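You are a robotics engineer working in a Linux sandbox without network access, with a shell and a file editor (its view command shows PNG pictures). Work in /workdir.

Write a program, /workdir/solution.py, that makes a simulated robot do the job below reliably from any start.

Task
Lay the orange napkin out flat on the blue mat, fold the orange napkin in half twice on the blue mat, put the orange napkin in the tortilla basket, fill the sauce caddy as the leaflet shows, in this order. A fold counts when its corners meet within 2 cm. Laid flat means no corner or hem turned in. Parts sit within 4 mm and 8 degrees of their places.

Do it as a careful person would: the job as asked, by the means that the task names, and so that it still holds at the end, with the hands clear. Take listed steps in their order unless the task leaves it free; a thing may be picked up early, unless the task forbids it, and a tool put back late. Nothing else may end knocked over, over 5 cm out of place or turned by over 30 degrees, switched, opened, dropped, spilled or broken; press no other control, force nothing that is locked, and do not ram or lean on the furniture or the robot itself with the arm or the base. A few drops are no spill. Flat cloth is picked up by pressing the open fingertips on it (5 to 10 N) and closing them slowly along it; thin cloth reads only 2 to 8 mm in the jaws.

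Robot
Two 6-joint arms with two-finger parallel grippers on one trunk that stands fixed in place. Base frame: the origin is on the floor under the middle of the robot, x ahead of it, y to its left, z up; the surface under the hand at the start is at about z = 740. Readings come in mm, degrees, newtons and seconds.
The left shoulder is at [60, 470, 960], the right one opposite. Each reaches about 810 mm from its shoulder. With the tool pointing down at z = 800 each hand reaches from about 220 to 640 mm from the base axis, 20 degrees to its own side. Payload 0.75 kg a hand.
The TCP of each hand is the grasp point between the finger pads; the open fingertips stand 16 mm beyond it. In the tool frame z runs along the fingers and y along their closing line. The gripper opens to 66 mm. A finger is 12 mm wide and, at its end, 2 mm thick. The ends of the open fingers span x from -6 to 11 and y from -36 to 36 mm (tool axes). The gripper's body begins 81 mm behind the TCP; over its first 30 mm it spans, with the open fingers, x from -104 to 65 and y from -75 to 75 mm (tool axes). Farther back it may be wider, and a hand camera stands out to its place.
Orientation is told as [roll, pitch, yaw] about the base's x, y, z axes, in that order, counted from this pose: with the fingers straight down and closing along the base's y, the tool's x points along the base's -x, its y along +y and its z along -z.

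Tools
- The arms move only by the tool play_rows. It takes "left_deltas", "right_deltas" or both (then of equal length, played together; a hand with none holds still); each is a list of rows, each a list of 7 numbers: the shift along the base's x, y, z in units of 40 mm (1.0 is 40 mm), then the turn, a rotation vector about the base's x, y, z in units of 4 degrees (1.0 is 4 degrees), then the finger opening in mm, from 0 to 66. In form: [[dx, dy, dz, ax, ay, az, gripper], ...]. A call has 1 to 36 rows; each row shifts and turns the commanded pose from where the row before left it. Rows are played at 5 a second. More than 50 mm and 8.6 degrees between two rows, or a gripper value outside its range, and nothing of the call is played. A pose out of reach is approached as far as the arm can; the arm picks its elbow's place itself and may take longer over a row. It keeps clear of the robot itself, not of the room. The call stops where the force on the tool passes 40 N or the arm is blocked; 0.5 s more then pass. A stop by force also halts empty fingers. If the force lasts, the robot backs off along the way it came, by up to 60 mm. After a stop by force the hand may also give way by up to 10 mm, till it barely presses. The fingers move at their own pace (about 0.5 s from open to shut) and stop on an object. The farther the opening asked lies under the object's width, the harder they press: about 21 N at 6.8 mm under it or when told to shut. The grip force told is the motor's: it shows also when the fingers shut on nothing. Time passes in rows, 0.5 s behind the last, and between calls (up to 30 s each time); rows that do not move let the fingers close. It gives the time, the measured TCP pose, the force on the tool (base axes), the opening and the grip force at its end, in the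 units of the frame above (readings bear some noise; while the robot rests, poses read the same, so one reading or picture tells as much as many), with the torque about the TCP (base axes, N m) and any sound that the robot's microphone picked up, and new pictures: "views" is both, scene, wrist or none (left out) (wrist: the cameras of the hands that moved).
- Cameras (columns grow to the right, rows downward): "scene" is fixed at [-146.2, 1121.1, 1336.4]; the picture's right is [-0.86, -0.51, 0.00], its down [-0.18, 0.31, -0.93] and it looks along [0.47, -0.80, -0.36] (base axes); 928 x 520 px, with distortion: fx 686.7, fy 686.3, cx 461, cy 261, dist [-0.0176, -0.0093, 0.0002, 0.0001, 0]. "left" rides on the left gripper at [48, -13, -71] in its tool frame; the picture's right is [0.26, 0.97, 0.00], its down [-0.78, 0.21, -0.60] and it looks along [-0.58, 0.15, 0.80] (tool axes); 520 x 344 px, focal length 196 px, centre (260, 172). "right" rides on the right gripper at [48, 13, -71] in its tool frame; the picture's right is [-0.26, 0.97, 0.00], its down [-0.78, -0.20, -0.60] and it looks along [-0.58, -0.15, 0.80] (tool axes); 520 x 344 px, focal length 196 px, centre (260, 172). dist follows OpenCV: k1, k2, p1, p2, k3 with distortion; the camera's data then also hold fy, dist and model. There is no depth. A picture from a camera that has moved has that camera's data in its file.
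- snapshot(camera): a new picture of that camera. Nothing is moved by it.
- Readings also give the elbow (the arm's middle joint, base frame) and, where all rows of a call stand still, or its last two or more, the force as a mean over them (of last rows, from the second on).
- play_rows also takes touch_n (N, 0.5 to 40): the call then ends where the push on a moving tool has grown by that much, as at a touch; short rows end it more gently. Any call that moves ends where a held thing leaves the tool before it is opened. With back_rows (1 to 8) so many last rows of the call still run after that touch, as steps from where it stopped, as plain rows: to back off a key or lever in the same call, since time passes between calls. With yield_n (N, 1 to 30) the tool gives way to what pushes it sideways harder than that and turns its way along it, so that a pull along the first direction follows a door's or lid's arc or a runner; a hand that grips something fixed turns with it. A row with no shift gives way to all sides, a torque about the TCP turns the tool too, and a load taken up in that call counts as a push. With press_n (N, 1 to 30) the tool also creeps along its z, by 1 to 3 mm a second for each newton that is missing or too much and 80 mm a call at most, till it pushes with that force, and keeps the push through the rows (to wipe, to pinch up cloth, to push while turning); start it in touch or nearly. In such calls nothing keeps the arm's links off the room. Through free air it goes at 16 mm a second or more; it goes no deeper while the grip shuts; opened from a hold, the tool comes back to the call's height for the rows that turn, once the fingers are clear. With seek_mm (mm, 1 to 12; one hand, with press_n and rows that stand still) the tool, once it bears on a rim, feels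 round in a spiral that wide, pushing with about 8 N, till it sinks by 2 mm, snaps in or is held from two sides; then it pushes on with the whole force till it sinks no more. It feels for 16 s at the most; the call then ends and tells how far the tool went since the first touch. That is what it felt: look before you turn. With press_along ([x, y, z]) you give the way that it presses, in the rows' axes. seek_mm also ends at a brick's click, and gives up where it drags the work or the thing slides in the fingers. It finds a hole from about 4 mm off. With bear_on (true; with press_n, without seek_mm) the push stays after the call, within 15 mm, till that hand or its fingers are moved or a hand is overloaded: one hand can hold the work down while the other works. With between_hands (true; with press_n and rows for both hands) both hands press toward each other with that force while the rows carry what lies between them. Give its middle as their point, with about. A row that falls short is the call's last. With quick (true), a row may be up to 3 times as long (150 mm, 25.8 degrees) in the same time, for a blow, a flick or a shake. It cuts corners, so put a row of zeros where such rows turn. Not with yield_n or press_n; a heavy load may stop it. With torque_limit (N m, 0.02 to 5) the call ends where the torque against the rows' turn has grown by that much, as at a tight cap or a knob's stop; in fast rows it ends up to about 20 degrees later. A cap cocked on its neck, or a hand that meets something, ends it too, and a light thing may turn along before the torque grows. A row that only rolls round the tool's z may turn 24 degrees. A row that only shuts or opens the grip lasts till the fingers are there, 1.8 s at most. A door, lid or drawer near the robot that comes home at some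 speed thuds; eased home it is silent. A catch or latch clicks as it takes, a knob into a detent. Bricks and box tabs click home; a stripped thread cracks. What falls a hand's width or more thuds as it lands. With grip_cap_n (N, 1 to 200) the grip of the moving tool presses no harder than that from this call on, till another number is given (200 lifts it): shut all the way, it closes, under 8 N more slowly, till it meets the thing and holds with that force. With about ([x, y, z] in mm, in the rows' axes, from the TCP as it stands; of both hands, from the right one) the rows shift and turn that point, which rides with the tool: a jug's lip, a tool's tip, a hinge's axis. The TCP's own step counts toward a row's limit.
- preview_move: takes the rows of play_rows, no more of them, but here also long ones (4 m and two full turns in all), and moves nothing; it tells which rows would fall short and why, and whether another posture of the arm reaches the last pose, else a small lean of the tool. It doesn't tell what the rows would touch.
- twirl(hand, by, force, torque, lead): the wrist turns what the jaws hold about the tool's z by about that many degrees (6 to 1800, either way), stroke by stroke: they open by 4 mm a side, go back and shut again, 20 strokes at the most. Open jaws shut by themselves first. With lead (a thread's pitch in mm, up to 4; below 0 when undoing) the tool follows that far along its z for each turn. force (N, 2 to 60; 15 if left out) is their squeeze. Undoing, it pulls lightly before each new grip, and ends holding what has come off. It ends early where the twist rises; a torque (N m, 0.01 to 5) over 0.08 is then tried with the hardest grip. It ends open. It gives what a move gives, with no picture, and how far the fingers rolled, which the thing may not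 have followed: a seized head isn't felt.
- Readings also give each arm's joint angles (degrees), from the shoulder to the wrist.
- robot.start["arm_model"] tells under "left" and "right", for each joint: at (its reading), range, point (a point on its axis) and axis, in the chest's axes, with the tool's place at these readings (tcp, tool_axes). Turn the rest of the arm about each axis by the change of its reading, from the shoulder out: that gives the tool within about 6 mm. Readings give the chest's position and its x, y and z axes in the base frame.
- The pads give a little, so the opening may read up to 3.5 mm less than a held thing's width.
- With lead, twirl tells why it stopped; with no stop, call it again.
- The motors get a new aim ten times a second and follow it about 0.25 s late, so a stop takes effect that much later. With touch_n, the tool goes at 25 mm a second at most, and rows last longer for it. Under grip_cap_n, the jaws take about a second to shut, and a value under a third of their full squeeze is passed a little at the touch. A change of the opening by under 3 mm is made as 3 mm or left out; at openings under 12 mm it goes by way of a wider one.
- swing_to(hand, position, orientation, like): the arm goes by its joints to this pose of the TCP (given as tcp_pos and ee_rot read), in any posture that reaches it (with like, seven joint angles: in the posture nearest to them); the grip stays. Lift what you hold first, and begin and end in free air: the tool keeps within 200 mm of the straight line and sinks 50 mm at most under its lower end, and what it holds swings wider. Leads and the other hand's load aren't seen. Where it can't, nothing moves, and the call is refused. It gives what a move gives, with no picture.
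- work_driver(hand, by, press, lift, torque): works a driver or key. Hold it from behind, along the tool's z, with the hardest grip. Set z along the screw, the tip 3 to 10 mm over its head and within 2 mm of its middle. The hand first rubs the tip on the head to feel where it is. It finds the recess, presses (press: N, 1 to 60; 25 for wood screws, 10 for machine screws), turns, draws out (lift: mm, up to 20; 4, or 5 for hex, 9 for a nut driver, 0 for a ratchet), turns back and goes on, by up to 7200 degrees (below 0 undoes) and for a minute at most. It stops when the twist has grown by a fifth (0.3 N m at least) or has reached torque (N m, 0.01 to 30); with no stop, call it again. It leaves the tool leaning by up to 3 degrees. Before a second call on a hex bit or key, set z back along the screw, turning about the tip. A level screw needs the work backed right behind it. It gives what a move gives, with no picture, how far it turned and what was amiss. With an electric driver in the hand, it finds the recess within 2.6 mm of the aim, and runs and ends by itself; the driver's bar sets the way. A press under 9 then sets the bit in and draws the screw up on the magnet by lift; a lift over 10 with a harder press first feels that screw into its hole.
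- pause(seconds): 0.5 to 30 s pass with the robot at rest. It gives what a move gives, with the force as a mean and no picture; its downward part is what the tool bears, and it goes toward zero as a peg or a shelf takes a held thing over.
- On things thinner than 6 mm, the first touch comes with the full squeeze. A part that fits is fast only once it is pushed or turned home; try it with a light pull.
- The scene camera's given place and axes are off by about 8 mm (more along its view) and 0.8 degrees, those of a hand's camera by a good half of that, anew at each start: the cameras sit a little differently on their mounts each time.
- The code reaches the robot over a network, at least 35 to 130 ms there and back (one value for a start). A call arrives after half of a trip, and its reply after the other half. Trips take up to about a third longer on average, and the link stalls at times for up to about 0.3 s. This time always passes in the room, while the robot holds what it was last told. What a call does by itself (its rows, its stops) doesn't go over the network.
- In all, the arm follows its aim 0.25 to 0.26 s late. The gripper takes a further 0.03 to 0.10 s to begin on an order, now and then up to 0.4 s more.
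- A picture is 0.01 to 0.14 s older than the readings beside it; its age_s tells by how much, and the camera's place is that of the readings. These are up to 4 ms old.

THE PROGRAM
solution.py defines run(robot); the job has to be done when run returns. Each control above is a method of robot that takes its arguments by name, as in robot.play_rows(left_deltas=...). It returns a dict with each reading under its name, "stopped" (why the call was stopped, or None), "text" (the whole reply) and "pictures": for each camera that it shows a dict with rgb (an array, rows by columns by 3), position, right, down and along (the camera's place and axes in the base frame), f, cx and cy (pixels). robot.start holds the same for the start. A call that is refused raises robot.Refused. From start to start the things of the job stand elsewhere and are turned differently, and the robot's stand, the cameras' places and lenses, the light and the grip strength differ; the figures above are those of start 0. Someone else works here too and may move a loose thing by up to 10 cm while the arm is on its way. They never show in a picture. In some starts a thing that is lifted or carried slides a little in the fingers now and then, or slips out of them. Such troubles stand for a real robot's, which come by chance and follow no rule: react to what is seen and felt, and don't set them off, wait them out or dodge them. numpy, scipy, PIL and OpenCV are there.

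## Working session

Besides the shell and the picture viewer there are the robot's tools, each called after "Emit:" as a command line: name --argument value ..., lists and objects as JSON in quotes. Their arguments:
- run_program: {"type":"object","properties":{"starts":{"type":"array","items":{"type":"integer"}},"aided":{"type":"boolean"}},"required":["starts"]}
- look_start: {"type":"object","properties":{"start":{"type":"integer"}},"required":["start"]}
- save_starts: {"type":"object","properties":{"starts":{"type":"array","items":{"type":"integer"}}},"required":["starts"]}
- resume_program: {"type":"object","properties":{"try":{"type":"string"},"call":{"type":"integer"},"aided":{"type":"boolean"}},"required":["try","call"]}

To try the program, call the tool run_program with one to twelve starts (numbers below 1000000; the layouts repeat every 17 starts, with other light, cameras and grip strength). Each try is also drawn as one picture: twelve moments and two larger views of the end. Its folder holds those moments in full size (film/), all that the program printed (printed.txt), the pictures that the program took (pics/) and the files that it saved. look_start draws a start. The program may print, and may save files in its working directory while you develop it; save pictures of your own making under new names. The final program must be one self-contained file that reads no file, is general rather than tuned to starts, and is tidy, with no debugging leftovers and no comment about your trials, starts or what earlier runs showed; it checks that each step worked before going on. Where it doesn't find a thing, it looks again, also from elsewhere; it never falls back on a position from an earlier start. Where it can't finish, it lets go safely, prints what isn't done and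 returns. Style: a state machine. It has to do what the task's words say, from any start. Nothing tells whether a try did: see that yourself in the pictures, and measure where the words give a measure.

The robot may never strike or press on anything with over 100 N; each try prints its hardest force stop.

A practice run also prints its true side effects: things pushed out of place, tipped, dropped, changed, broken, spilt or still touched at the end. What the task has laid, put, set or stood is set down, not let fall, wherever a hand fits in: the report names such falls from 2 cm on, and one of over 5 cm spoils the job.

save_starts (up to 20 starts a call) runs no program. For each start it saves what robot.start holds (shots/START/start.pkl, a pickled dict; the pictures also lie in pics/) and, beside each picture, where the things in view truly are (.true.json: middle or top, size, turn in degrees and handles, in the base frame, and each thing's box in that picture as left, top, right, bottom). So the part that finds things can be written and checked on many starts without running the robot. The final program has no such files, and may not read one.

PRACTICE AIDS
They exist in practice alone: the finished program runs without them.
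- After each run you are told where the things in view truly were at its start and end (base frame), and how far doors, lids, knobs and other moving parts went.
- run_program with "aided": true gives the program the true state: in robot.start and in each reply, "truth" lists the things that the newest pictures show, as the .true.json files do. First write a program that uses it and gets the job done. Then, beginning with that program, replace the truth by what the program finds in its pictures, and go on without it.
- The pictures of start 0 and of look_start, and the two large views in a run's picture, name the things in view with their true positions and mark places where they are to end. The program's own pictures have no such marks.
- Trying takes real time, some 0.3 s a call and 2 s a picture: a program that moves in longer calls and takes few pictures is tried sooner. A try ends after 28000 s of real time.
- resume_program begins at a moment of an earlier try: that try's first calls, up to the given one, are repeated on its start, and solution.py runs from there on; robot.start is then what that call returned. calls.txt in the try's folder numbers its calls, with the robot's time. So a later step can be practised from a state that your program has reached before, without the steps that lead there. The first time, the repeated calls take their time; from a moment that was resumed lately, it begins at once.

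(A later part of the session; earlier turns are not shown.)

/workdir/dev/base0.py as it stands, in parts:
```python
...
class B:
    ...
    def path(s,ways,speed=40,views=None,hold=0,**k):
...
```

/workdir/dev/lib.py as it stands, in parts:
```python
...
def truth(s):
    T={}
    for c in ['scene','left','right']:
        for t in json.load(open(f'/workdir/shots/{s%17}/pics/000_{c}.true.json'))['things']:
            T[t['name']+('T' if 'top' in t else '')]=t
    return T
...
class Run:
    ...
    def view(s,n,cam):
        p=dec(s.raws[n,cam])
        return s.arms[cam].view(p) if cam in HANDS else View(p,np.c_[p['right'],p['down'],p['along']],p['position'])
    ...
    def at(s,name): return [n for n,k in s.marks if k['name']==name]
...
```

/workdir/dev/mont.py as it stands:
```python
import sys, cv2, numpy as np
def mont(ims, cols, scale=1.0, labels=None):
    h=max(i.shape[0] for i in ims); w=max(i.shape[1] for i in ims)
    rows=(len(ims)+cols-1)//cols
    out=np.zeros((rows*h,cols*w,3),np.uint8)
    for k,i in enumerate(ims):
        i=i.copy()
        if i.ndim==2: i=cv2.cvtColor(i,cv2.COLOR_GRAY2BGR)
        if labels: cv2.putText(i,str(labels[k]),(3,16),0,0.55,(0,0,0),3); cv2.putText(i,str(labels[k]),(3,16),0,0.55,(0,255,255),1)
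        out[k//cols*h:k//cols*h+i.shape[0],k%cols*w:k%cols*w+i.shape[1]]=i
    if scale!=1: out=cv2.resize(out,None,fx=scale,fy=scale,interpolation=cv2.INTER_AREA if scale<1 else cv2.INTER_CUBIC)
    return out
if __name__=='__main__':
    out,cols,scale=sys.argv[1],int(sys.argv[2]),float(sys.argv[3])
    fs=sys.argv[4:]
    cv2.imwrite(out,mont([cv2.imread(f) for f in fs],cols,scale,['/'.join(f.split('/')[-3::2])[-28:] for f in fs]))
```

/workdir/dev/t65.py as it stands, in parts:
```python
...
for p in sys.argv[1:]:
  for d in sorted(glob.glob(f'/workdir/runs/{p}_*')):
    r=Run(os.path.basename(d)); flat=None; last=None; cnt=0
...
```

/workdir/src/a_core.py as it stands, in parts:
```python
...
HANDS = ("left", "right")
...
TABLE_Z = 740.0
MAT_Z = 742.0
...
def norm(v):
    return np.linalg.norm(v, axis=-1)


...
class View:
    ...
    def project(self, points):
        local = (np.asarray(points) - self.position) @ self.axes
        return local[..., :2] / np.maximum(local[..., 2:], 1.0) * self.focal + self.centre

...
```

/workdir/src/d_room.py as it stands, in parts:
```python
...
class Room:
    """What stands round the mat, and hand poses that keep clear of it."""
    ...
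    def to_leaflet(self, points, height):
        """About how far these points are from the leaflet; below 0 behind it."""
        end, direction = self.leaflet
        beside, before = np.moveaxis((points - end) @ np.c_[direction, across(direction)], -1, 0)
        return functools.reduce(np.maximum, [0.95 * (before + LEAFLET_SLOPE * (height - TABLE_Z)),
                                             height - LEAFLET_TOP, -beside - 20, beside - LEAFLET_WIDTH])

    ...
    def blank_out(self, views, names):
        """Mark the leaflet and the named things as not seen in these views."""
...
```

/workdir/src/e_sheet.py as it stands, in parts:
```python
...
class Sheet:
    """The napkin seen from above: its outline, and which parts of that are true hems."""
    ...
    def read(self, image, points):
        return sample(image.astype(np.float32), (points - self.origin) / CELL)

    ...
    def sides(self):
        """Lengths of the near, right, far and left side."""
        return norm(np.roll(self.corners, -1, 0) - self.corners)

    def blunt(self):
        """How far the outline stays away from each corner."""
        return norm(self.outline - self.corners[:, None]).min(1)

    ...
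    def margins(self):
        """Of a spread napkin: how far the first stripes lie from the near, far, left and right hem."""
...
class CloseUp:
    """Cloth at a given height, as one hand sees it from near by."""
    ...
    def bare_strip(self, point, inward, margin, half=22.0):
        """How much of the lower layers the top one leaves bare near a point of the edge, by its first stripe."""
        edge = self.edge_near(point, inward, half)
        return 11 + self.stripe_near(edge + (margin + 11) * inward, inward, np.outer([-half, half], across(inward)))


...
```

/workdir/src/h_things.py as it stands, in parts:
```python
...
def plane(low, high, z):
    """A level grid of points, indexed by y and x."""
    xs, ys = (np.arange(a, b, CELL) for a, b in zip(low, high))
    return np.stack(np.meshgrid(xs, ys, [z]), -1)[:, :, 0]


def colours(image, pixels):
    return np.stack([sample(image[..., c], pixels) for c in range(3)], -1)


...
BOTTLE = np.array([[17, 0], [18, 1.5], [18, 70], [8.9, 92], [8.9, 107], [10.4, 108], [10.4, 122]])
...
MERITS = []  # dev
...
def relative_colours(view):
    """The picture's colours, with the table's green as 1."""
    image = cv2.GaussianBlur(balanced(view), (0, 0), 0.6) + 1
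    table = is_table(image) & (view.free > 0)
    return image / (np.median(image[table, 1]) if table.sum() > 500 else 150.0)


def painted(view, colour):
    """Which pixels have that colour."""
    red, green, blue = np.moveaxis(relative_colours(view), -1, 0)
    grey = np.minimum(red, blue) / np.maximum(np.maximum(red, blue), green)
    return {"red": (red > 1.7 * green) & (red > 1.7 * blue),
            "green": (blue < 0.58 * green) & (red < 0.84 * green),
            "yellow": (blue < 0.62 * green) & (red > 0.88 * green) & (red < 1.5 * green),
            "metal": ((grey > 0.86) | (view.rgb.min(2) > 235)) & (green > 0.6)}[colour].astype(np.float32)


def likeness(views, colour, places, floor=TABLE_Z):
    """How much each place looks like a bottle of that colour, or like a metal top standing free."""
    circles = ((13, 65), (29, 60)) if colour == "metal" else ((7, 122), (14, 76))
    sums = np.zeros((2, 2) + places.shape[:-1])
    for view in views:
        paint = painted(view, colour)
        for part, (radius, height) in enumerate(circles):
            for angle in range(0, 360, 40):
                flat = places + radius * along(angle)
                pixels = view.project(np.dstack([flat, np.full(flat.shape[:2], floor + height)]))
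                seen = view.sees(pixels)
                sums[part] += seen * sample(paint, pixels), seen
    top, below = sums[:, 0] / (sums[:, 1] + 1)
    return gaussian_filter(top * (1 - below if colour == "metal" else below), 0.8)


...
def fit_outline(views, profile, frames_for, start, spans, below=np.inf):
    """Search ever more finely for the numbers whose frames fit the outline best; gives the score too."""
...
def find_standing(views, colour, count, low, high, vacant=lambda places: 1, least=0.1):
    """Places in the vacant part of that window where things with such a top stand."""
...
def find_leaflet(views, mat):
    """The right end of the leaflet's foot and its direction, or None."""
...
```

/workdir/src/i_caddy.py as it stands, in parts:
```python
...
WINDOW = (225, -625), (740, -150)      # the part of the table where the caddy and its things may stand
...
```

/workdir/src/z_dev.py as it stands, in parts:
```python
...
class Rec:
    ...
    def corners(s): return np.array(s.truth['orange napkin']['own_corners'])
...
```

View /workdir/tmp/a.png

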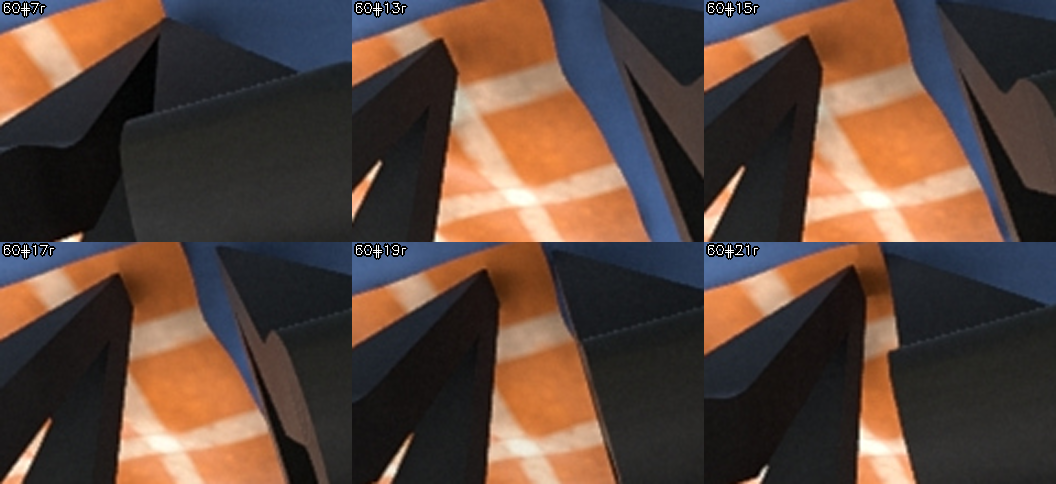

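```bash
cd /workdir; cat > dev/t66.py <<'E'
"edge pinches: where the fingers were before and after closing, against the corner before"
exec(open('/workdir/dev/lib.py').read())
for d in sorted(glob.glob(f'/workdir/runs/{sys.argv[1]}_*')):
    r=Run(os.path.basename(d)); calls={n:(k,x) for n,name,k,x in r.L if name!='mark'}; looks=r.at('look')
    for n,k in r.marks:
        if k['name']=='pinch' and k['k']==sys.argv[2] and k['_st']=='spread':
            c0=r.corners[max(l for l in looks if l<=n)]; c1=r.corners[min([l for l in looks if l>n]+[looks[-1]])]
            i=norm(c0[:,:2]-k['_point']).argmin(); iw=k['_inward']; side={'l':'left','r':'right'}[k['s']]
            if norm(c0[i,:2]-k['_point'])>32: continue
            m=max(j for j in range(n) if j in calls and len(calls[j][0].get(side+'_deltas',[]))==15 and 'press_n' in calls[j][0])
            R0,t0=r.poses[m-1][side]; R1,t1=r.poses[m][side]
            print(r.num,'#%d'%m,k['s'],'ok ' if k['_ok'] else 'BAD','in %.0f>%.0f'%((t0[:2]-c0[i,:2])@iw,(t1[:2]-c0[i,:2])@iw),'z %.0f>%.0f'%(t0[2],t1[2]),'cz%.0f'%(c0[i,2]-742),'tilt %.0f'%np.degrees(np.arcsin(-R1[2,0])),'w',np.round(k['w'],1),'' if k['_ok'] else 'moved %.0f'%((c1[i]-c0[i])[:2]@iw))
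E
python3 dev/t66.py 041 S | sort -k4,4 | awk '{printf "%-75s%s", $0, (NR%2? " | ":"\n")}'
```

```text
57 #202 r BAD in 4>24 z 748>745 cz1 tilt 0 w [0. 0. 0.] moved 3             | 57 #87 r BAD in 6>16 z 750>749 cz1 tilt 19 w [0. 0. 0.] moved 2            
58 #70 l BAD in 0>16 z 749>745 cz1 tilt 2 w [0. 0. 0.] moved 17             | 59 #301 r BAD in 1>24 z 747>744 cz1 tilt 0 w [0. 0. 0.] moved 0            
59 #73 r BAD in 4>10 z 746>747 cz3 tilt 8 w [0.2 0.2 0.3] moved -14         | 60 #69 r BAD in -2>17 z 749>745 cz3 tilt 0 w [0. 0. 0.] moved -0           
60 #89 r BAD in -1>20 z 749>745 cz2 tilt 0 w [0. 0. 0.] moved 279           | 61 #101 r BAD in 6>16 z 748>747 cz1 tilt 12 w [8.1 0.  0. ] moved 1        
61 #121 r BAD in 5>15 z 748>747 cz1 tilt 12 w [15.1  0.   0. ] moved 0      | 61 #141 r BAD in 7>15 z 748>747 cz1 tilt 12 w [15.6  0.   0. ] moved 2     
61 #158 l BAD in 11>28 z 749>743 cz2 tilt 6 w [0. 0. 0.] moved 4            | 61 #158 r BAD in 13>32 z 748>746 cz6 tilt 12 w [0. 0. 0.] moved 9          
61 #220 l BAD in 8>25 z 748>742 cz1 tilt 1 w [0. 0. 0.] moved 31            | 62 #101 l BAD in 3>24 z 748>744 cz1 tilt -0 w [0. 0. 0.] moved 2           
62 #215 r BAD in 2>19 z 749>744 cz1 tilt -0 w [0. 0. 0.] moved -3           | 65 #73 r BAD in 8>14 z 746>744 cz2 tilt 1 w [0. 0. 0.] moved 1             
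65 #91 r BAD in 8>21 z 748>745 cz1 tilt 1 w [0.8 0.8 0.4] moved 23          | 66 #110 l BAD in 7>25 z 748>744 cz1 tilt 0 w [6.5 6.5 0. ] moved 20        
67 #93 l BAD in 5>9 z 746>744 cz1 tilt 2 w [0.3 0.3 0.3] moved 240          | 57 #106 r ok  in 9>21 z 750>749 cz1 tilt 19 w [1.6 1.6 1.6]                
57 #155 l ok  in 1>18 z 748>744 cz6 tilt 0 w [1.6 1.6 1.6]                  | 58 #103 l ok  in -0>-3 z 754>746 cz6 tilt 17 w [41.8  1.5  1.5]            
58 #291 r ok  in 3>23 z 748>743 cz8 tilt 1 w [8.8 8.8 1.7]                  | 58 #326 l ok  in 0>16 z 747>746 cz1 tilt 12 w [1.7 1.7 1.7]                
59 #279 l ok  in -5>12 z 748>745 cz1 tilt 6 w [6.5 6.5 1.5]                 | 60 #89 l ok  in -7>11 z 749>743 cz5 tilt 0 w [1.9 1.9 1.9]                 
61 #101 l ok  in 11>21 z 747>741 cz1 tilt 7 w [6.9 1.8 1.6]                 | 61 #251 l ok  in -0>7 z 749>747 cz4 tilt 31 w [1.6 1.6 1.6]                
62 #101 r ok  in 5>25 z 749>744 cz1 tilt 0 w [1.5 1.5 1.5]                  | 62 #215 l ok  in 1>18 z 747>744 cz9 tilt 0 w [1.5 1.5 1.5]                 
63 #136 l ok  in 17>33 z 750>749 cz6 tilt 26 w [1.4 1.4 1.4]                | 64 #113 l ok  in 7>20 z 750>748 cz9 tilt 25 w [1.6 1.6 1.5]                
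65 #183 l ok  in 9>31 z 747>743 cz1 tilt 0 w [8.8 8.8 1.5]                  | 65 #183 r ok  in 13>26 z 746>744 cz9 tilt 0 w [7.2 7.  1.6]                
65 #204 r ok  in 0>8 z 746>745 cz1 tilt 13 w [1.6 1.6 1.6]                  | 65 #223 r ok  in -3>6 z 748>746 cz13 tilt 25 w [1.6 1.6 1.5]               
66 #110 r ok  in 6>23 z 747>744 cz3 tilt 1 w [1.6 1.6 1.6]                  | 66 #130 r ok  in 5>22 z 747>746 cz1 tilt 0 w [1.6 1.6 1.6]                 
66 #89 r ok  in 4>15 z 746>745 cz12 tilt 13 w [7.4 7.4 1.6]                 | 67 #312 l ok  in 3>9 z 747>745 cz6 tilt 7 w [1.2 1.2 0.9]                  
67 #331 r ok  in 6>17 z 748>746 cz7 tilt 30 w [2. 2. 2.]                    | 68 #73 l ok  in 4>17 z 746>744 cz14 tilt 1 w [1.4 1.4 1.4]                 
```

```bash
cd /workdir; mkdir -p old41 && cp src/*.py old41/ && cat > tmp/q.py <<'E'
"side strips of the halved napkin against truth"
exec(open('/workdir/dev/lib.py').read())
for d in sorted(glob.glob('/workdir/runs/041_*')):
    r=Run(os.path.basename(d)); flat=None; cnt=0
    for n,k in r.marks:
        if k['name']=='state' and k['to']=='fold_once': flat=r.corners[n]; cnt=0; M=thaw_margins=Sheet([r.view(n-1,'left'),r.view(n,'right')],r.mat,r.mat).margins()
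        if k['name']=='look' and k['st']=='check_halved': H=Sheet([r.view(n-1,'left'),r.view(n,'right')],r.mat,r.mat)
        if k['name']=='strips' and cnt<3:
            cnt+=1; c=r.corners[n]; top=np.argsort(flat[:,0])[:2]; bot=np.argsort(flat[:,0])[2:]; top=top[np.argsort(-c[top,1])]; bot=bot[np.argsort(-c[bot,1])]
            away,rw=H.axes; V=[CloseUp(r.view(n-1,'left'),MAT_Z+2.5),CloseUp(r.view(n,'right'),MAT_Z+2.5)]
            o=[[V[i].bare_strip(H.corners[i]+dd*away,rw*s,M[HANDS[i]]) for dd in (30,45,65)] for i,s in ((0,1),(1,-1))]
            print(r.num,n,'true bare L %.0f R %.0f'%((c[top[0]]-c[bot[0]])[:2]@rw,-(c[top[1]]-c[bot[1]])[:2]@rw),np.round(o).astype(int).tolist(),H.sides().round(),H.blunt().round())
E
python3 tmp/q.py
```

```text
57 233 true bare L 11 R -2 [[20, 21, 22], [0, 0, 0]] [295. 150. 293. 150.] [7. 4. 4. 1.]
57 242 true bare L 29 R -13 [[-5, -4, -4], [-2, -2, -2]] [295. 150. 293. 150.] [7. 4. 4. 1.]
57 249 true bare L 29 R -13 [[-4, -4, -4], [-2, -2, -2]] [295. 150. 293. 150.] [7. 4. 4. 1.]
58 137 true bare L -4 R 6 [[23, 20, 20], [1, 2, 3]] [298. 162. 293. 161.] [5. 4. 4. 4.]
58 146 true bare L -18 R 27 [[0, 0, -6], [21, 19, 11]] [298. 162. 293. 161.] [5. 4. 4. 4.]
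58 155 true bare L -19 R 33 [[27, -2, -4], [25, 24, 22]] [298. 162. 293. 161.] [5. 4. 4. 4.]
59 139 true bare L 4 R 5 [[-3, -4, -1], [4, 6, 6]] [299. 161. 299. 161.] [3. 2. 3. 3.]
59 147 true bare L 3 R 6 [[-2, -2, 1], [7, 8, 6]] [299. 161. 299. 161.] [3. 2. 3. 3.]
60 127 true bare L 1 R 2 [[2, 2, 2], [1, 2, 2]] [299. 149. 301. 151.] [5. 5. 1. 5.]
60 134 true bare L 5 R 2 [[6, 6, 6], [-2, -2, -2]] [299. 149. 301. 151.] [5. 5. 1. 5.]
60 143 true bare L 6 R 4 [[6, 6, 6], [-1, 0, 0]] [299. 149. 301. 151.] [5. 5. 1. 5.]
62 259 true bare L 30 R -8 [[0, 4, 4], [1, 0, 0]] [300. 162. 300. 163.] [ 5. 10.  2.  4.]
62 268 true bare L 32 R -8 [[6, 6, 6], [0, 0, 0]] [300. 162. 300. 163.] [ 5. 10.  2.  4.]
62 277 true bare L 34 R -8 [[10, 10, 8], [0, 0, 0]] [300. 162. 300. 163.] [ 5. 10.  2.  4.]
64 147 true bare L 4 R -1 [[4, 4, 4], [1, 0, 0]] [301. 151. 299. 149.] [5. 4. 1. 5.]
64 156 true bare L 7 R -4 [[6, 6, 7], [2, 0, -2]] [301. 151. 299. 149.] [5. 4. 1. 5.]
64 165 true bare L 8 R -3 [[8, 8, 8], [2, 0, 0]] [301. 151. 299. 149.] [5. 4. 1. 5.]
66 187 true bare L 15 R -11 [[7, 8, 7], [4, 2, 2]] [303. 163. 299. 153.] [ 5. 10.  3.  4.]
66 195 true bare L 12 R -6 [[4, 4, 4], [2, 2, 2]] [303. 163. 299. 153.] [ 5. 10.  3.  4.]
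66 200 true bare L 12 R -5 [[4, 4, 4], [2, 2, 2]] [303. 163. 299. 153.] [ 5. 10.  3.  4.]
67 148 true bare L 7 R -2 [[5, 6, 5], [2, 1, 0]] [301. 161. 301. 161.] [3. 5. 2. 5.]
67 156 true bare L 8 R -0 [[6, 7, 8], [2, 2, 0]] [301. 161. 301. 161.] [3. 5. 2. 5.]
67 165 true bare L 7 R -0 [[6, 6, 7], [2, 2, 11]] [301. 161. 301. 161.] [3. 5. 2. 5.]
68 108 true bare L 8 R -7 [[6, 6, 4], [4, 2, 2]] [301. 157. 293. 149.] [5. 5. 4. 4.]
68 117 true bare L -6 R 6 [[-3, -2, -2], [8, 10, 12]] [301. 157. 293. 149.] [5. 5. 4. 4.]
```

```bash
cd /workdir; cat > tmp/q.py <<'E'
exec(open('/workdir/dev/lib.py').read())
O=[]
for d in sorted(glob.glob('/workdir/runs/041_*')):
    r=Run(os.path.basename(d)); taut=None
    for n,k in r.marks:
        if k['name']=='two': two=k
        if k['name']=='taut': taut=n
        if k['name']=='look':
            if taut and two['edge'] and k['area']>88:
                c=r.corners[n]; m=[j for j in range(taut,n) if r.poses[j]['left'][1][2]<775][0]
                for h in HANDS:
                    t=r.poses[m][h][1]; q=c[norm(c[:,:2]-t[:2]).argmin()]; O.append([r.num%2,*(q-t)[:2],q[2]-742,t[2]-742])
            taut=None
O=np.array(O)
for dip in (0,1):
    for lo,hi in ((0,5),(5,30)):
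        s=O[(O[:,0]==dip)&(O[:,3]>=lo)&(O[:,3]<hi)]; print(dip,lo,len(s),'dx',np.percentile(s[:,1],[10,50,90]),'|dy|',np.percentile(abs(s[:,2]),[10,50,90]),'tipz',np.percentile(s[:,4],[10,50,90]))
E
python3 tmp/q.py; grep -E "== (stock)" runs/041_start6[37]/dev.txt runs/027_start49/dev.txt | cut -c1-330
```

```text
0 0 9 dx [ 5.4 18.7 36.7] |dy| [ 4.8  7.9 14.6] tipz [15.6 17.1 17.6]
0 5 17 dx [ 2.9  8.3 20.7] |dy| [ 2.5 10.4 16.7] tipz [15.7 16.8 17.5]
1 0 16 dx [-0.4  1.6 13.1] |dy| [ 8.  12.  15.1] tipz [15.5 16.4 17.9]
1 5 14 dx [ 1.3  5.9 16.5] |dy| [ 1.5  7.9 11.1] tipz [12.7 16.3 18.3]
runs/041_start63/dev.txt:== stock caddy=[559.6,-380.5,267.5] places={'red':[355.0,-351.0],'gre':[418.0,-378.0],'sal':[293.0,-294.0],'pep':[418.0,-524.0],'chi':[318.0,-465.0]} leaflet=[666.5,-377.7] merits=[[20],[31],[],[32,40,31,8]] 
runs/041_start63/dev.txt:== stock caddy=[559.3,-380.6,267.5] places={'red':[354.0,-351.0],'gre':[418.0,-378.0],'sal':[294.0,-294.0],'pep':[418.0,-525.0],'chi':[320.0,-464.0]} leaflet=[666.5,-377.7] merits=[[18],[32],[],[32,32,33,4]] 
runs/041_start63/dev.txt:== stock caddy=[560.2,-380.2,267.6] places={'red':[355.0,-351.0],'gre':[419.0,-378.0],'sal':[293.0,-295.0],'pep':[419.0,-524.0],'chi':[320.0,-463.0]} leaflet=[666.5,-377.7] merits=[[24],[30],[7],[33,30,38,10,12]] 
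runs/041_start67/dev.txt:== stock caddy=[589.8,-387.3,257.4] places={'red':[460.0,-303.0],'gre':[452.0,-373.0],'sal':[317.0,-361.0],'pep':[258.0,-272.0],'chi':[262.0,-521.0]} leaflet=[709.0,-462.0] merits=[[23],[29],[10],[30,33,32,6]] 
runs/041_start67/dev.txt:== stock caddy=[590.1,-387.3,257.5] places={'red':[460.0,-303.0],'gre':[452.0,-374.0],'sal':[317.0,-362.0],'pep':[262.0,-522.0],'chi':[260.0,-272.0]} leaflet=[709.0,-462.0] merits=[[28],[29],[12],[36,22,30,4,5]] 
runs/041_start67/dev.txt:== stock caddy=[589.3,-387.3,257.4] places={'red':[459.0,-304.0],'gre':[451.0,-373.0],'sal':[259.0,-271.0],'pep':[317.0,-360.0],'chi':[261.0,-522.0]} leaflet=[709.0,-462.0] merits=[[29],[29],[12],[31,36,35,8,7]] 
runs/027_start49/dev.txt:== stock caddy=[606.5,-482.5,72.5] places={'red':[377.0,-332.0],'gre':[549.0,-322.0],'sal':[280.0,-295.0],'pep':[467.0,-294.0],'chi':[322.0,-534.0]} leaflet=[719.1,-337.0] merits=[[27],[22],[12],[31,33,26,2,5]] 
runs/027_start49/dev.txt:== stock caddy=[606.1,-482.5,72.5] places={'red':[376.0,-332.0],'gre':[549.0,-322.0],'sal':[467.0,-294.0],'pep':[321.0,-534.0],'chi':[280.0,-296.0]} leaflet=[719.1,-337.0] merits=[[28],[26],[11],[36,30,25,2]] 
runs/027_start49/dev.txt:== stock caddy=[607.0,-482.3,72.5] places={'red':[378.0,-332.0],'gre':[550.0,-322.0],'sal':[281.0,-295.0],'pep':[467.0,-294.0],'chi':[322.0,-534.0]} leaflet=[719.1,-337.0] merits=[[29],[23],[15],[37,29,31,10,6]] 
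runs/027_start49/dev.txt:== stock caddy=[606.5,-482.6,72.5] places={'red':[377.0,-332.0],'gre':[549.0,-322.0],'sal':[282.0,-295.0],'pep':[466.0,-294.0],'chi':[322.0,-534.0]} leaflet=[719.1,-337.0] merits=[[27],[22],[12],[32,33,28,3,6]] 
runs/027_start49/dev.txt:== stock caddy=[606.1,-482.4,72.5] places={'red':[378.0,-332.0],'gre':[549.0,-322.0],'sal':[466.0,-294.0],'pep':[320.0,-533.0],'chi':[280.0,-295.0]} leaflet=[719.1,-337.0] merits=[[27],[26],[11],[37,31,25,2,4]] 
runs/027_start49/dev.txt:== stock caddy=[607.1,-482.3,72.5] places={'red':[379.0,-332.0],'gre':[550.0,-321.0],'sal':[281.0,-295.0],'pep':[467.0,-294.0],'chi':[321.0,-534.0]} leaflet=[719.1,-337.0] merits=[[28],[24],[15],[28,37,31,12,8]] 
runs/027_start49/dev.txt:== stock caddy=[606.4,-482.4,72.6] places={'red':[378.0,-332.0],'gre':[549.0,-322.0],'sal':[281.0,-294.0],'pep':[467.0,-293.0],'chi':[322.0,-533.0]} leaflet=[719.1,-337.0] merits=[[27],[22],[12],[32,32,27,7,2]] 
runs/027_start49/dev.txt:== stock caddy=[606.0,-482.5,72.5] places={'red':[378.0,-332.0],'gre':[549.0,-322.0],'sal':[466.0,-294.0],'pep':[321.0,-533.0],'chi':[281.0,-295.0]} leaflet=[719.1,-337.0] merits=[[27],[26],[11],[35,30,24,2]] 
runs/027_start49/dev.txt:== stock caddy=[606.9,-482.3,72.5] places={'red':[379.0,-332.0],'gre':[550.0,-322.0],'sal':[281.0,-295.0],'pep':[466.0,-294.0],'chi':[322.0,-534.0]} leaflet=[719.1,-337.0] merits=[[29],[22],[15],[36,29,31,11,6]] 
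```

```bash
cd /workdir; cat > tmp/q.py <<'E'
exec(open('/workdir/dev/lib.py').read())
I=[]
for d in ('041_start63','041_start67','027_start49','041_start60'):
    r=Run(d); n=r.at('stock')[0]; V=[r.view(*x) for x in r.raws if n-9<=x[0]<=n and x[1]=='right']; p=np.array(truth(r.num)['yellow sauce bottle']['middle'],float)
    row=[]
    for v in V:
        c=v.project(at(p,820)); im=np.pad(v.rgb[...,::-1],((60,60),(60,60),(0,0))); x,y=np.clip(c,0,[519,343]).astype(int); a=im[y+20:y+100,x+20:x+100]
        m=np.pad(painted(v,'yellow'),60)[y+20:y+100,x+20:x+100]; row.append(np.hstack([a,np.dstack([m*255]*3).astype(np.uint8)]))
        print(r.num,(100*colours(relative_colours(v),v.project(np.array([at(p,862)]))))[0].astype(int),end=' ')
    print(likeness(V,'yellow',plane(p[:2]-14,p[:2]+14,0)[...,:2]).max().round(2), fit_outline(V,BOTTLE,standing,p[:2],[7,7])[1].round(2))
    I.append(np.hstack(row))
cv2.imwrite('tmp/a.png',cv2.resize(np.vstack(I),None,fx=1.5,fy=1.5))
E
python3 tmp/q.py
```

```text
Traceback (most recent call last):
  File "/workdir/tmp/q.py", line 4, in <module>
    r=Run(d); n=r.at('stock')[0]; V=[r.view(*x) for x in r.raws if n-9<=x[0]<=n and x[1]=='right']; p=np.array(truth(r.num)['yellow sauce bottle']['middle'],float)
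                                                                                                               ~~~~~~~~~~~~~~~~~~~~~~~~~~~~~~~~~~~^^^^^^^^^^
KeyError: 'middle'
```

```bash
cd /workdir; sed -i "s/p=np.array(truth(r.num)\['yellow sauce bottle'\]\['middle'\],float)/p=np.array([t for m in range(n) for t in r.replies[m].get('truth') or [] if t['name']=='yellow sauce bottle' and 'middle' in t][-1]['middle'],float)/" tmp/q.py; python3 tmp/q.py || python3 -c "
exec(open('/workdir/dev/lib.py').read())
print(truth(63)['yellow sauce bottle'])"
```

```text
{'name': 'yellow sauce bottle', 'centre': [279.0, -361.0, 801.0], 'size': [36.0, 36.0, 122.0], 'yaw': 68.0, 'tilt': 0, 'foot_top_z': [740.0, 862.0], 'box': [122, 0, 192, 33]}Traceback (most recent call last):
  File "/workdir/tmp/q.py", line 4, in <module>
    r=Run(d); n=r.at('stock')[0]; V=[r.view(*x) for x in r.raws if n-9<=x[0]<=n and x[1]=='right']; p=np.array([t for m in range(n) for t in r.replies[m].get('truth') or [] if t['name']=='yellow sauce bottle' and 'middle' in t][-1]['middle'],float)
                                                                                                               ~~~~~~~~~~~~~~~~~~~~~~~~~~~~~~~~~~~~~~~~~~~~~~~~~~~~~~~~~~~~~~~~~~~~~~~~~~~~~~~~~~~~~~~~~~~~~~~~~~~~~~~~~~~~~~~~~~~~^^^^
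IndexError: list index out of range
```

```bash
cd /workdir; sed -i "s/'middle'/'centre'/g" tmp/q.py; python3 tmp/q.py
```

```text
63 [ 85 104  81] 63 [72 85 65] 63 [124 136 118] 63 [42 46 45] 63 [122 132 112] 0.13 0.51
67 [ 95 115  89] 67 [128 129  93] 67 [126 126  88] 67 [137 139  98] 67 [129 130  75] 0.24 0.49
49 [ 88 107  80] 49 [128 137  89] 49 [131 136  89] 49 [134 142  95] 49 [129 134  76] 0.31 0.47
60 [ 52  72 102] 60 [48 69 94] 60 [151 148  73] 60 [15 16 13] 60 [144 127  31] 0.8 0.49
```

View /workdir/tmp/a.png

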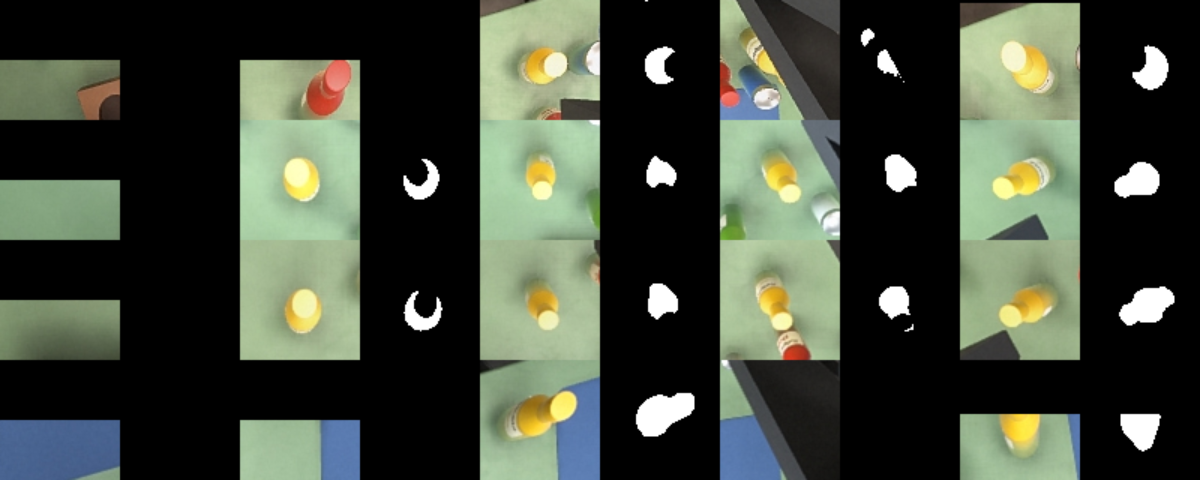

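```bash
cd /workdir; python3 - <<'E'
import re
p='src/h_things.py'; s=open(p).read()
old=s[s.index('def painted(view, colour):'):s.index('def likeness(')]
new='''def painted(view, colour):
    """Which pixels have that colour; a glaring top may show it only faintly."""
    red, green, blue = np.moveaxis(relative_colours(view), -1, 0)
    if colour == "metal":
        grey = np.minimum(red, blue) / np.maximum(np.maximum(red, blue), green)
        return np.float32(((grey > 0.86) | (view.rgb.min(2) > 235)) & (green > 0.6))
    full, faint = {
        "red": ((red > 1.7 * green) & (red > 1.7 * blue), (red > 1.25 * green) & (red > 1.25 * blue)),
        "green": ((blue < 0.58 * green) & (red < 0.84 * green), (blue < 0.68 * green) & (red < 0.84 * green)),
        "yellow": ((blue < 0.62 * green) & (red > 0.88 * green) & (red < 1.5 * green),
                   (blue < 0.93 * green) & (red > 0.88 * green) & (red < 1.1 * green))}[colour]
    return np.float32(full | faint & (np.maximum(red, green) > 1.15) & maximum_filter(full, 25))


'''
open(p,'w').write(s.replace(old,new))
E
cat > dev/t67.py <<'E'
"merits of the standing things in the first overview"
exec(open('/workdir/dev/lib.py').read())
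for d in sorted(sum((glob.glob(f'/workdir/runs/{p}_*') for p in sys.argv[1:]),[])):
    r=Run(os.path.basename(d)); n=r.at('stock')[0]; k=[k for m,k in r.marks if k['name']=='stock'][0]; V=[r.view(*x) for x in r.raws if n-9<=x[0]<=n and x[1]=='right']; T={t['name']:t for m in range(n+1) for t in r.replies[m].get('truth') or [] if 'centre' in t}
    room=Room(r.arms,r.mat); room.leaflet=find_leaflet(V,r.mat) or room.leaflet; room.blank_out(V,[]); o=[]
    for c in ('red','green','yellow'):
        f=find_standing(V,c,1,*WINDOW,lambda P:room.to_leaflet(P,TABLE_Z)>45); o.append('%s e%.0f'%(MERITS[-1],norm(f[0]-T[c+' sauce bottle']['centre'][:2]) if f else 99))
    print(r.num,*o,k['merits'].replace(' ',''))
E
python3 dev/t67.py 027 037 041
```

```text
34 [33] e10 [30] e9 [42] e10 [[33],[29],[41],[42,32,33]]
35 [27] e2 [30] e3 [38] e2 [[23],[29],[27],[38,42,36,2,4]]
36 [27] e2 [29] e2 [35] e2 [[27],[27],[20],[31,34,29]]
40 [27] e2 [20] e2 [35] e2 [[27],[19],[27],[32,37,28]]
41 [23] e7 [29] e7 [38] e7 [[23],[29],[36],[30,30,31,6,5]]
44 [29] e9 [40] e10 [44] e9 [[29],[40],[41],[36,40,31]]
45 [33] e3 [29] e3 [37] e3 [[32],[29],[37],[39,35,37,3,2]]
46 [29] e8 [32] e7 [40] e7 [[29],[27],[40],[35,35,43,7,4]]
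47 [34] e5 [31] e4 [42] e4 [[34],[30],[40],[36,35,32,3,2]]
48 [27] e7 [31] e7 [41] e7 [[20],[28],[41],[38,31,33,3,9]]
49 [27] e7 [30] e7 [38] e8 [[27],[22],[12],[31,33,26,2,5]]
50 [27] e2 [29] e1 [41] e1 [[25],[28],[39],[35,31,28]]
51 [31] e10 [30] e10 [40] e11 [[30],[29],[32],[36,35,31,5]]
52 [26] e3 [31] e3 [34] e3 [[24],[31],[34],[41,35,28,3,4]]
53 [28] e3 [31] e3 [38] e4 [[28],[30],[24],[29,35,29,3,4]]
54 [27] e3 [35] e3 [46] e3 [[27],[35],[42],[42,35,32,4,2]]
55 [22] e10 [27] e12 [38] e13 [[22],[27],[38],[36,32,32,3,2]]
56 [29] e1 [38] e2 [38, 5] e2 [[23],[39],[38,5],[39,37,33,3,2]]
57 [34] e3 [27] e3 [37] e3 [[34],[24],[34],[44,34,33]]
58 [29] e7 [34] e7 [41] e6 [[29],[34],[41],[35,32,36,10,4]]
59 [32] e3 [30] e3 [42] e2 [[31],[28],[42],[35,40,40,4,6]]
60 [29] e6 [26] e6 [34] e7 [[28],[18],[32],[29,37,35]]
61 [30] e7 [40] e9 [48] e7 [[29],[40],[45],[42,35,36,3,5]]
62 [30] e3 [32] e2 [41] e3 [[29],[32],[29],[35,34,36,3,6]]
63 [25] e6 [34] e6 [37] e6 [[20],[31],[],[32,40,31,8]]
64 [34] e4 [31] e3 [38] e3 [[33],[31],[38],[37,33,34,3,2]]
65 [32] e7 [33] e7 [46] e7 [[31],[31],[46],[43,39,41,5]]
66 [20] e6 [27] e7 [38] e6 [[20],[27],[38],[36,33,41,4,3]]
67 [23] e3 [30] e2 [37] e2 [[23],[29],[10],[30,33,32,6]]
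68 [32] e9 [30] e9 [42] e10 [[31],[27],[41],[39,37,35,4,3]]
```

```bash
cd /workdir; for s in 44 45; do echo "#### $s"; grep -n -m1 -B16 -A42 "== fallen" runs/027_start$s/dev.txt | cut -d- -f2- | grep -v "snaps\|== state\|== stock" | sed 's/ C \[\[.*\]\] [0-9.]*//' | cut -c1-200 | head -34; done
```

```text
#### 44
78 play_ w6 t 118.6   r [ 417 -262 1046] [-7 11  3] F[-5 -4 -2] w66.0 
80 play_ w8 t 124.5   r [ 514 -406 1056] [-7 -8  5] F[5 2 2] w66.0 
82 play_ w3 t 126.5   r [ 441 -446 1077] [-6 14  3] F[-5  0 -3] w66.0 
84 play_ w3 t 128.8   r [ 295 -453 1074] [-6 17  3] F[4 0 2] w66.0 
86 play_ w5 t 132.4   r [ 421 -554 1066] [ 5 21 96] F[-5  1 -3] w66.0 
   miss {'r': [-2.8, 4.8, -3.5]}
88 play_ w6 t 136.0   r [ 388 -311 1064] [-6 12  3] F[-4 -2 -2] w66.0 
== lying best=[60.5,319.0,-575.0,190.0] 
576.5,190.0] cost=5.3 turned=0 tilt=-30 
90 play_ w13 t 144.1   r [ 262 -561  834] [   2   27 -158] F[ 0 -1  3] w66.0 
92 play_ w4 t 146.2   ('right', "row 6: the arm would meet the robot's body; short by 8.0 mm and 0.0 degrees") r [ 305 -555  802] [   2   28 -158] F[ 0 -1  2] w66.0 
93 play_ w1 t 147.0   ('right', "row 1: the arm would meet the robot's body; short by 11.0 mm and 1.0 degrees") r [ 305 -555  802] [   2   28 -159] F[-2  1  2] w66.0 
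94 play_ w1 t 147.7   ('right', "row 1: the arm would meet the robot's body; short by 10.0 mm and 0.0 degrees") r [ 305 -555  802] [   2   28 -159] F[-1  0  2] w66.0 
95 play_ w1 t 148.5   ('right', "row 1: the arm would meet the robot's body; short by 10.0 mm and 0.0 degrees") r [ 305 -555  802] [   2   28 -159] F[-1  0  2] w66.0 
   miss {'r': [-3.4, 0.1, 32.7]}
   miss {'r': [-3.4, 0.1, 32.7]}
   miss {'r': [-3.4, 0.1, 32.7]}
   miss {'r': [-3.4, 0.1, 32.7]}
96 play_ w1 t 149.3   ('right', "row 1: the arm would meet the robot's body; short by 5.0 mm and 0.0 degrees") r [ 305 -555  802] [   2   28 -159] F[-2 -1  2] w66.0 
97 play_ w2 t 150.6   ('right', "row 1: the arm would meet the robot's body; short by 5.0 mm and 0.0 degrees") r [ 305 -555  802] [   2   28 -158] F[-1  1  0] w0.0 
98 play_ w1 t 151.3   ('right', "row 1: the arm would meet the robot's body; short by 5.0 mm and 0.0 degrees") r [ 305 -555  802] [   2   28 -158] F[0 0 1] w0.0 
99 play_ w1 t 152.1   ('right', "row 1: the arm would meet the robot's body; short by 4.0 mm and 0.0 degrees") r [ 305 -555  802] [   2   28 -158] F[-1  0  0] w0.0 
   miss {'r': [-3.6, 0.6, 42.5]}
   miss {'r': [-3.6, 0.6, 42.5]}
   miss {'r': [-3.6, 0.6, 42.5]}
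   miss {'r': [-3.6, 0.6, 42.5]}
100 play_ w6 t 155.1   r [ 294 -564  906] [   3   24 -160] F[ 0  0 -3] w65.7 
101 play_ w2 t 156.1   l [ 340  329 1022] [  2  -2 -69] F[-2  1 -2] w66.0 
102 play_ w9 t 161.7   r [ 493 -459 1064] [-7 -8  6] F[-5  0 -3] w65.7 
104 play_ w3 t 163.7   r [ 422 -492 1087] [-6 14  3] F[-3  2 -2] w65.7 
106 play_ w3 t 166.0   r [ 271 -501 1086] [-5 18  3] F[4 0 3] w65.7 
108 play_ w6 t 169.6   r [ 402 -608 1077] [ 5 21 96] F[-4  1 -3] w65.7 
110 play_ w6 t 173.3   r [ 365 -361 1076] [-6 12  4] F[-5 -2 -2] w65.7 
112 play_ w8 t 179.3   r [ 546 -361 1038] [-8 -9  6] F[-7 -1 -3] w65.7 
#### 45
60 play_ w7 t 94.4   r [ 418 -252 1047] [ 0 11 -3] F[-6 -3 -1] w65.8 
62 play_ w10 t 101.3   r [ 523 -400 1058] [  2 -11  -4] F[1 1 1] w65.8 
64 play_ w3 t 103.4   r [ 450 -438 1076] [ 0 11 -3] F[ 0  0 -2] w65.8 
66 play_ w3 t 105.7   r [ 300 -440 1071] [ 0 14 -3] F[4 1 0] w65.8 
68 play_ w5 t 109.4   r [ 433 -552 1065] [-2 14 86] F[-4  2 -1] w65.8 
70 play_ w6 t 113.1   r [ 388 -297 1064] [ 0 11 -3] F[-4 -2 -2] w65.8 
== lying best=[73.8,291.0,-495.0,180.0] 
495.9,180.3] cost=47.1 turned=180 tilt=37 
   !! gap arms 459 room -3
72 play_ w7 t 117.7   ('right', "row 10: the arm would meet the robot's body; short by 14.0 mm and 0.0 degrees") r [ 237 -498  893] [  3 -38  -5] F[0 1 2] w65.8 
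   !! gap arms 697 room -4
73 play_ w2 t 118.4   ('right', "row 1: the arm would meet the robot's body; short by 19.0 mm and 1.0 degrees") r [ 238 -498  893] [  3 -38  -5] F[0 1 2] w65.8 
   !! gap arms 697 room -4
74 play_ w1 t 119.2   ('right', "row 1: the arm would meet the robot's body; short by 19.0 mm and 1.0 degrees") r [ 238 -498  892] [  3 -38  -5] F[0 1 3] w65.8 
   !! gap arms 697 room -4
75 play_ w1 t 120.0   ('right', "row 1: the arm would meet the robot's body; short by 19.0 mm and 1.0 degrees") r [ 238 -498  892] [  3 -38  -5] F[-1  1  2] w65.8 
   miss {'r': [-1.5, 1.9, 53.2]}
   miss {'r': [-1.5, 1.9, 53.2]}
   miss {'r': [-1.5, 1.9, 53.2]}
   miss {'r': [-1.5, 1.9, 53.2]}
77 play_ w2 t 121.5   ('right', "row 1: the arm would meet the robot's body; short by 12.0 mm and 0.0 degrees") r [ 239 -498  890] [  3 -38  -5] F[-2 -1  1] w65.8 
78 play_ w1 t 122.3   ('right', "row 1: the arm would meet the robot's body; short by 16.0 mm and 1.0 degrees") r [ 239 -498  890] [  3 -38  -5] F[0 0 0] w65.8 
79 play_ w2 t 123.1   ('right', "row 1: the arm would meet the robot's body; short by 16.0 mm and 1.0 degrees") r [ 239 -498  890] [  3 -38  -5] F[0 0 1] w65.8 
80 play_ w1 t 123.9   ('right', "row 1: the arm would meet the robot's body; short by 16.0 mm and 1.0 degrees") r [ 239 -498  890] [  3 -38  -5] F[-1  1  1] w65.8 
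   miss {'r': [-52.7, 0.1, 111.5]}
   miss {'r': [-52.7, 0.1, 111.5]}
   miss {'r': [-52.7, 0.1, 111.5]}
   miss {'r': [-52.7, 0.1, 111.5]}
81 play_ w4 t 124.7   ('right', "row 1: the arm would meet the robot's body; short by 8.0 mm and 1.0 degrees") r [ 239 -498  889] [  3 -38  -5] F[-1  0  0] w65.8 
82 play_ w3 t 126.1   ('right', "row 1: the arm would meet the robot's body; short by 10.0 mm and 1.0 degrees") r [ 239 -498  889] [  3 -38  -5] F[0 0 2] w0.0 
83 play_ w2 t 126.9   ('right', "row 1: the arm would meet the robot's body; short by 10.0 mm and 1.0 degrees") r [ 239 -498  889] [  3 -38  -5] F[ 0 -1  2] w0.0 
84 play_ w2 t 127.7   ('right', "row 1: the arm would meet the robot's body; short by 10.0 mm and 1.0 degrees") r [ 239 -498  889] [  3 -38  -5] F[0 1 0] w0.0 
   miss {'r': [-53.0, 0.3, 121.3]}
   miss {'r': [-53.0, 0.3, 121.3]}
```

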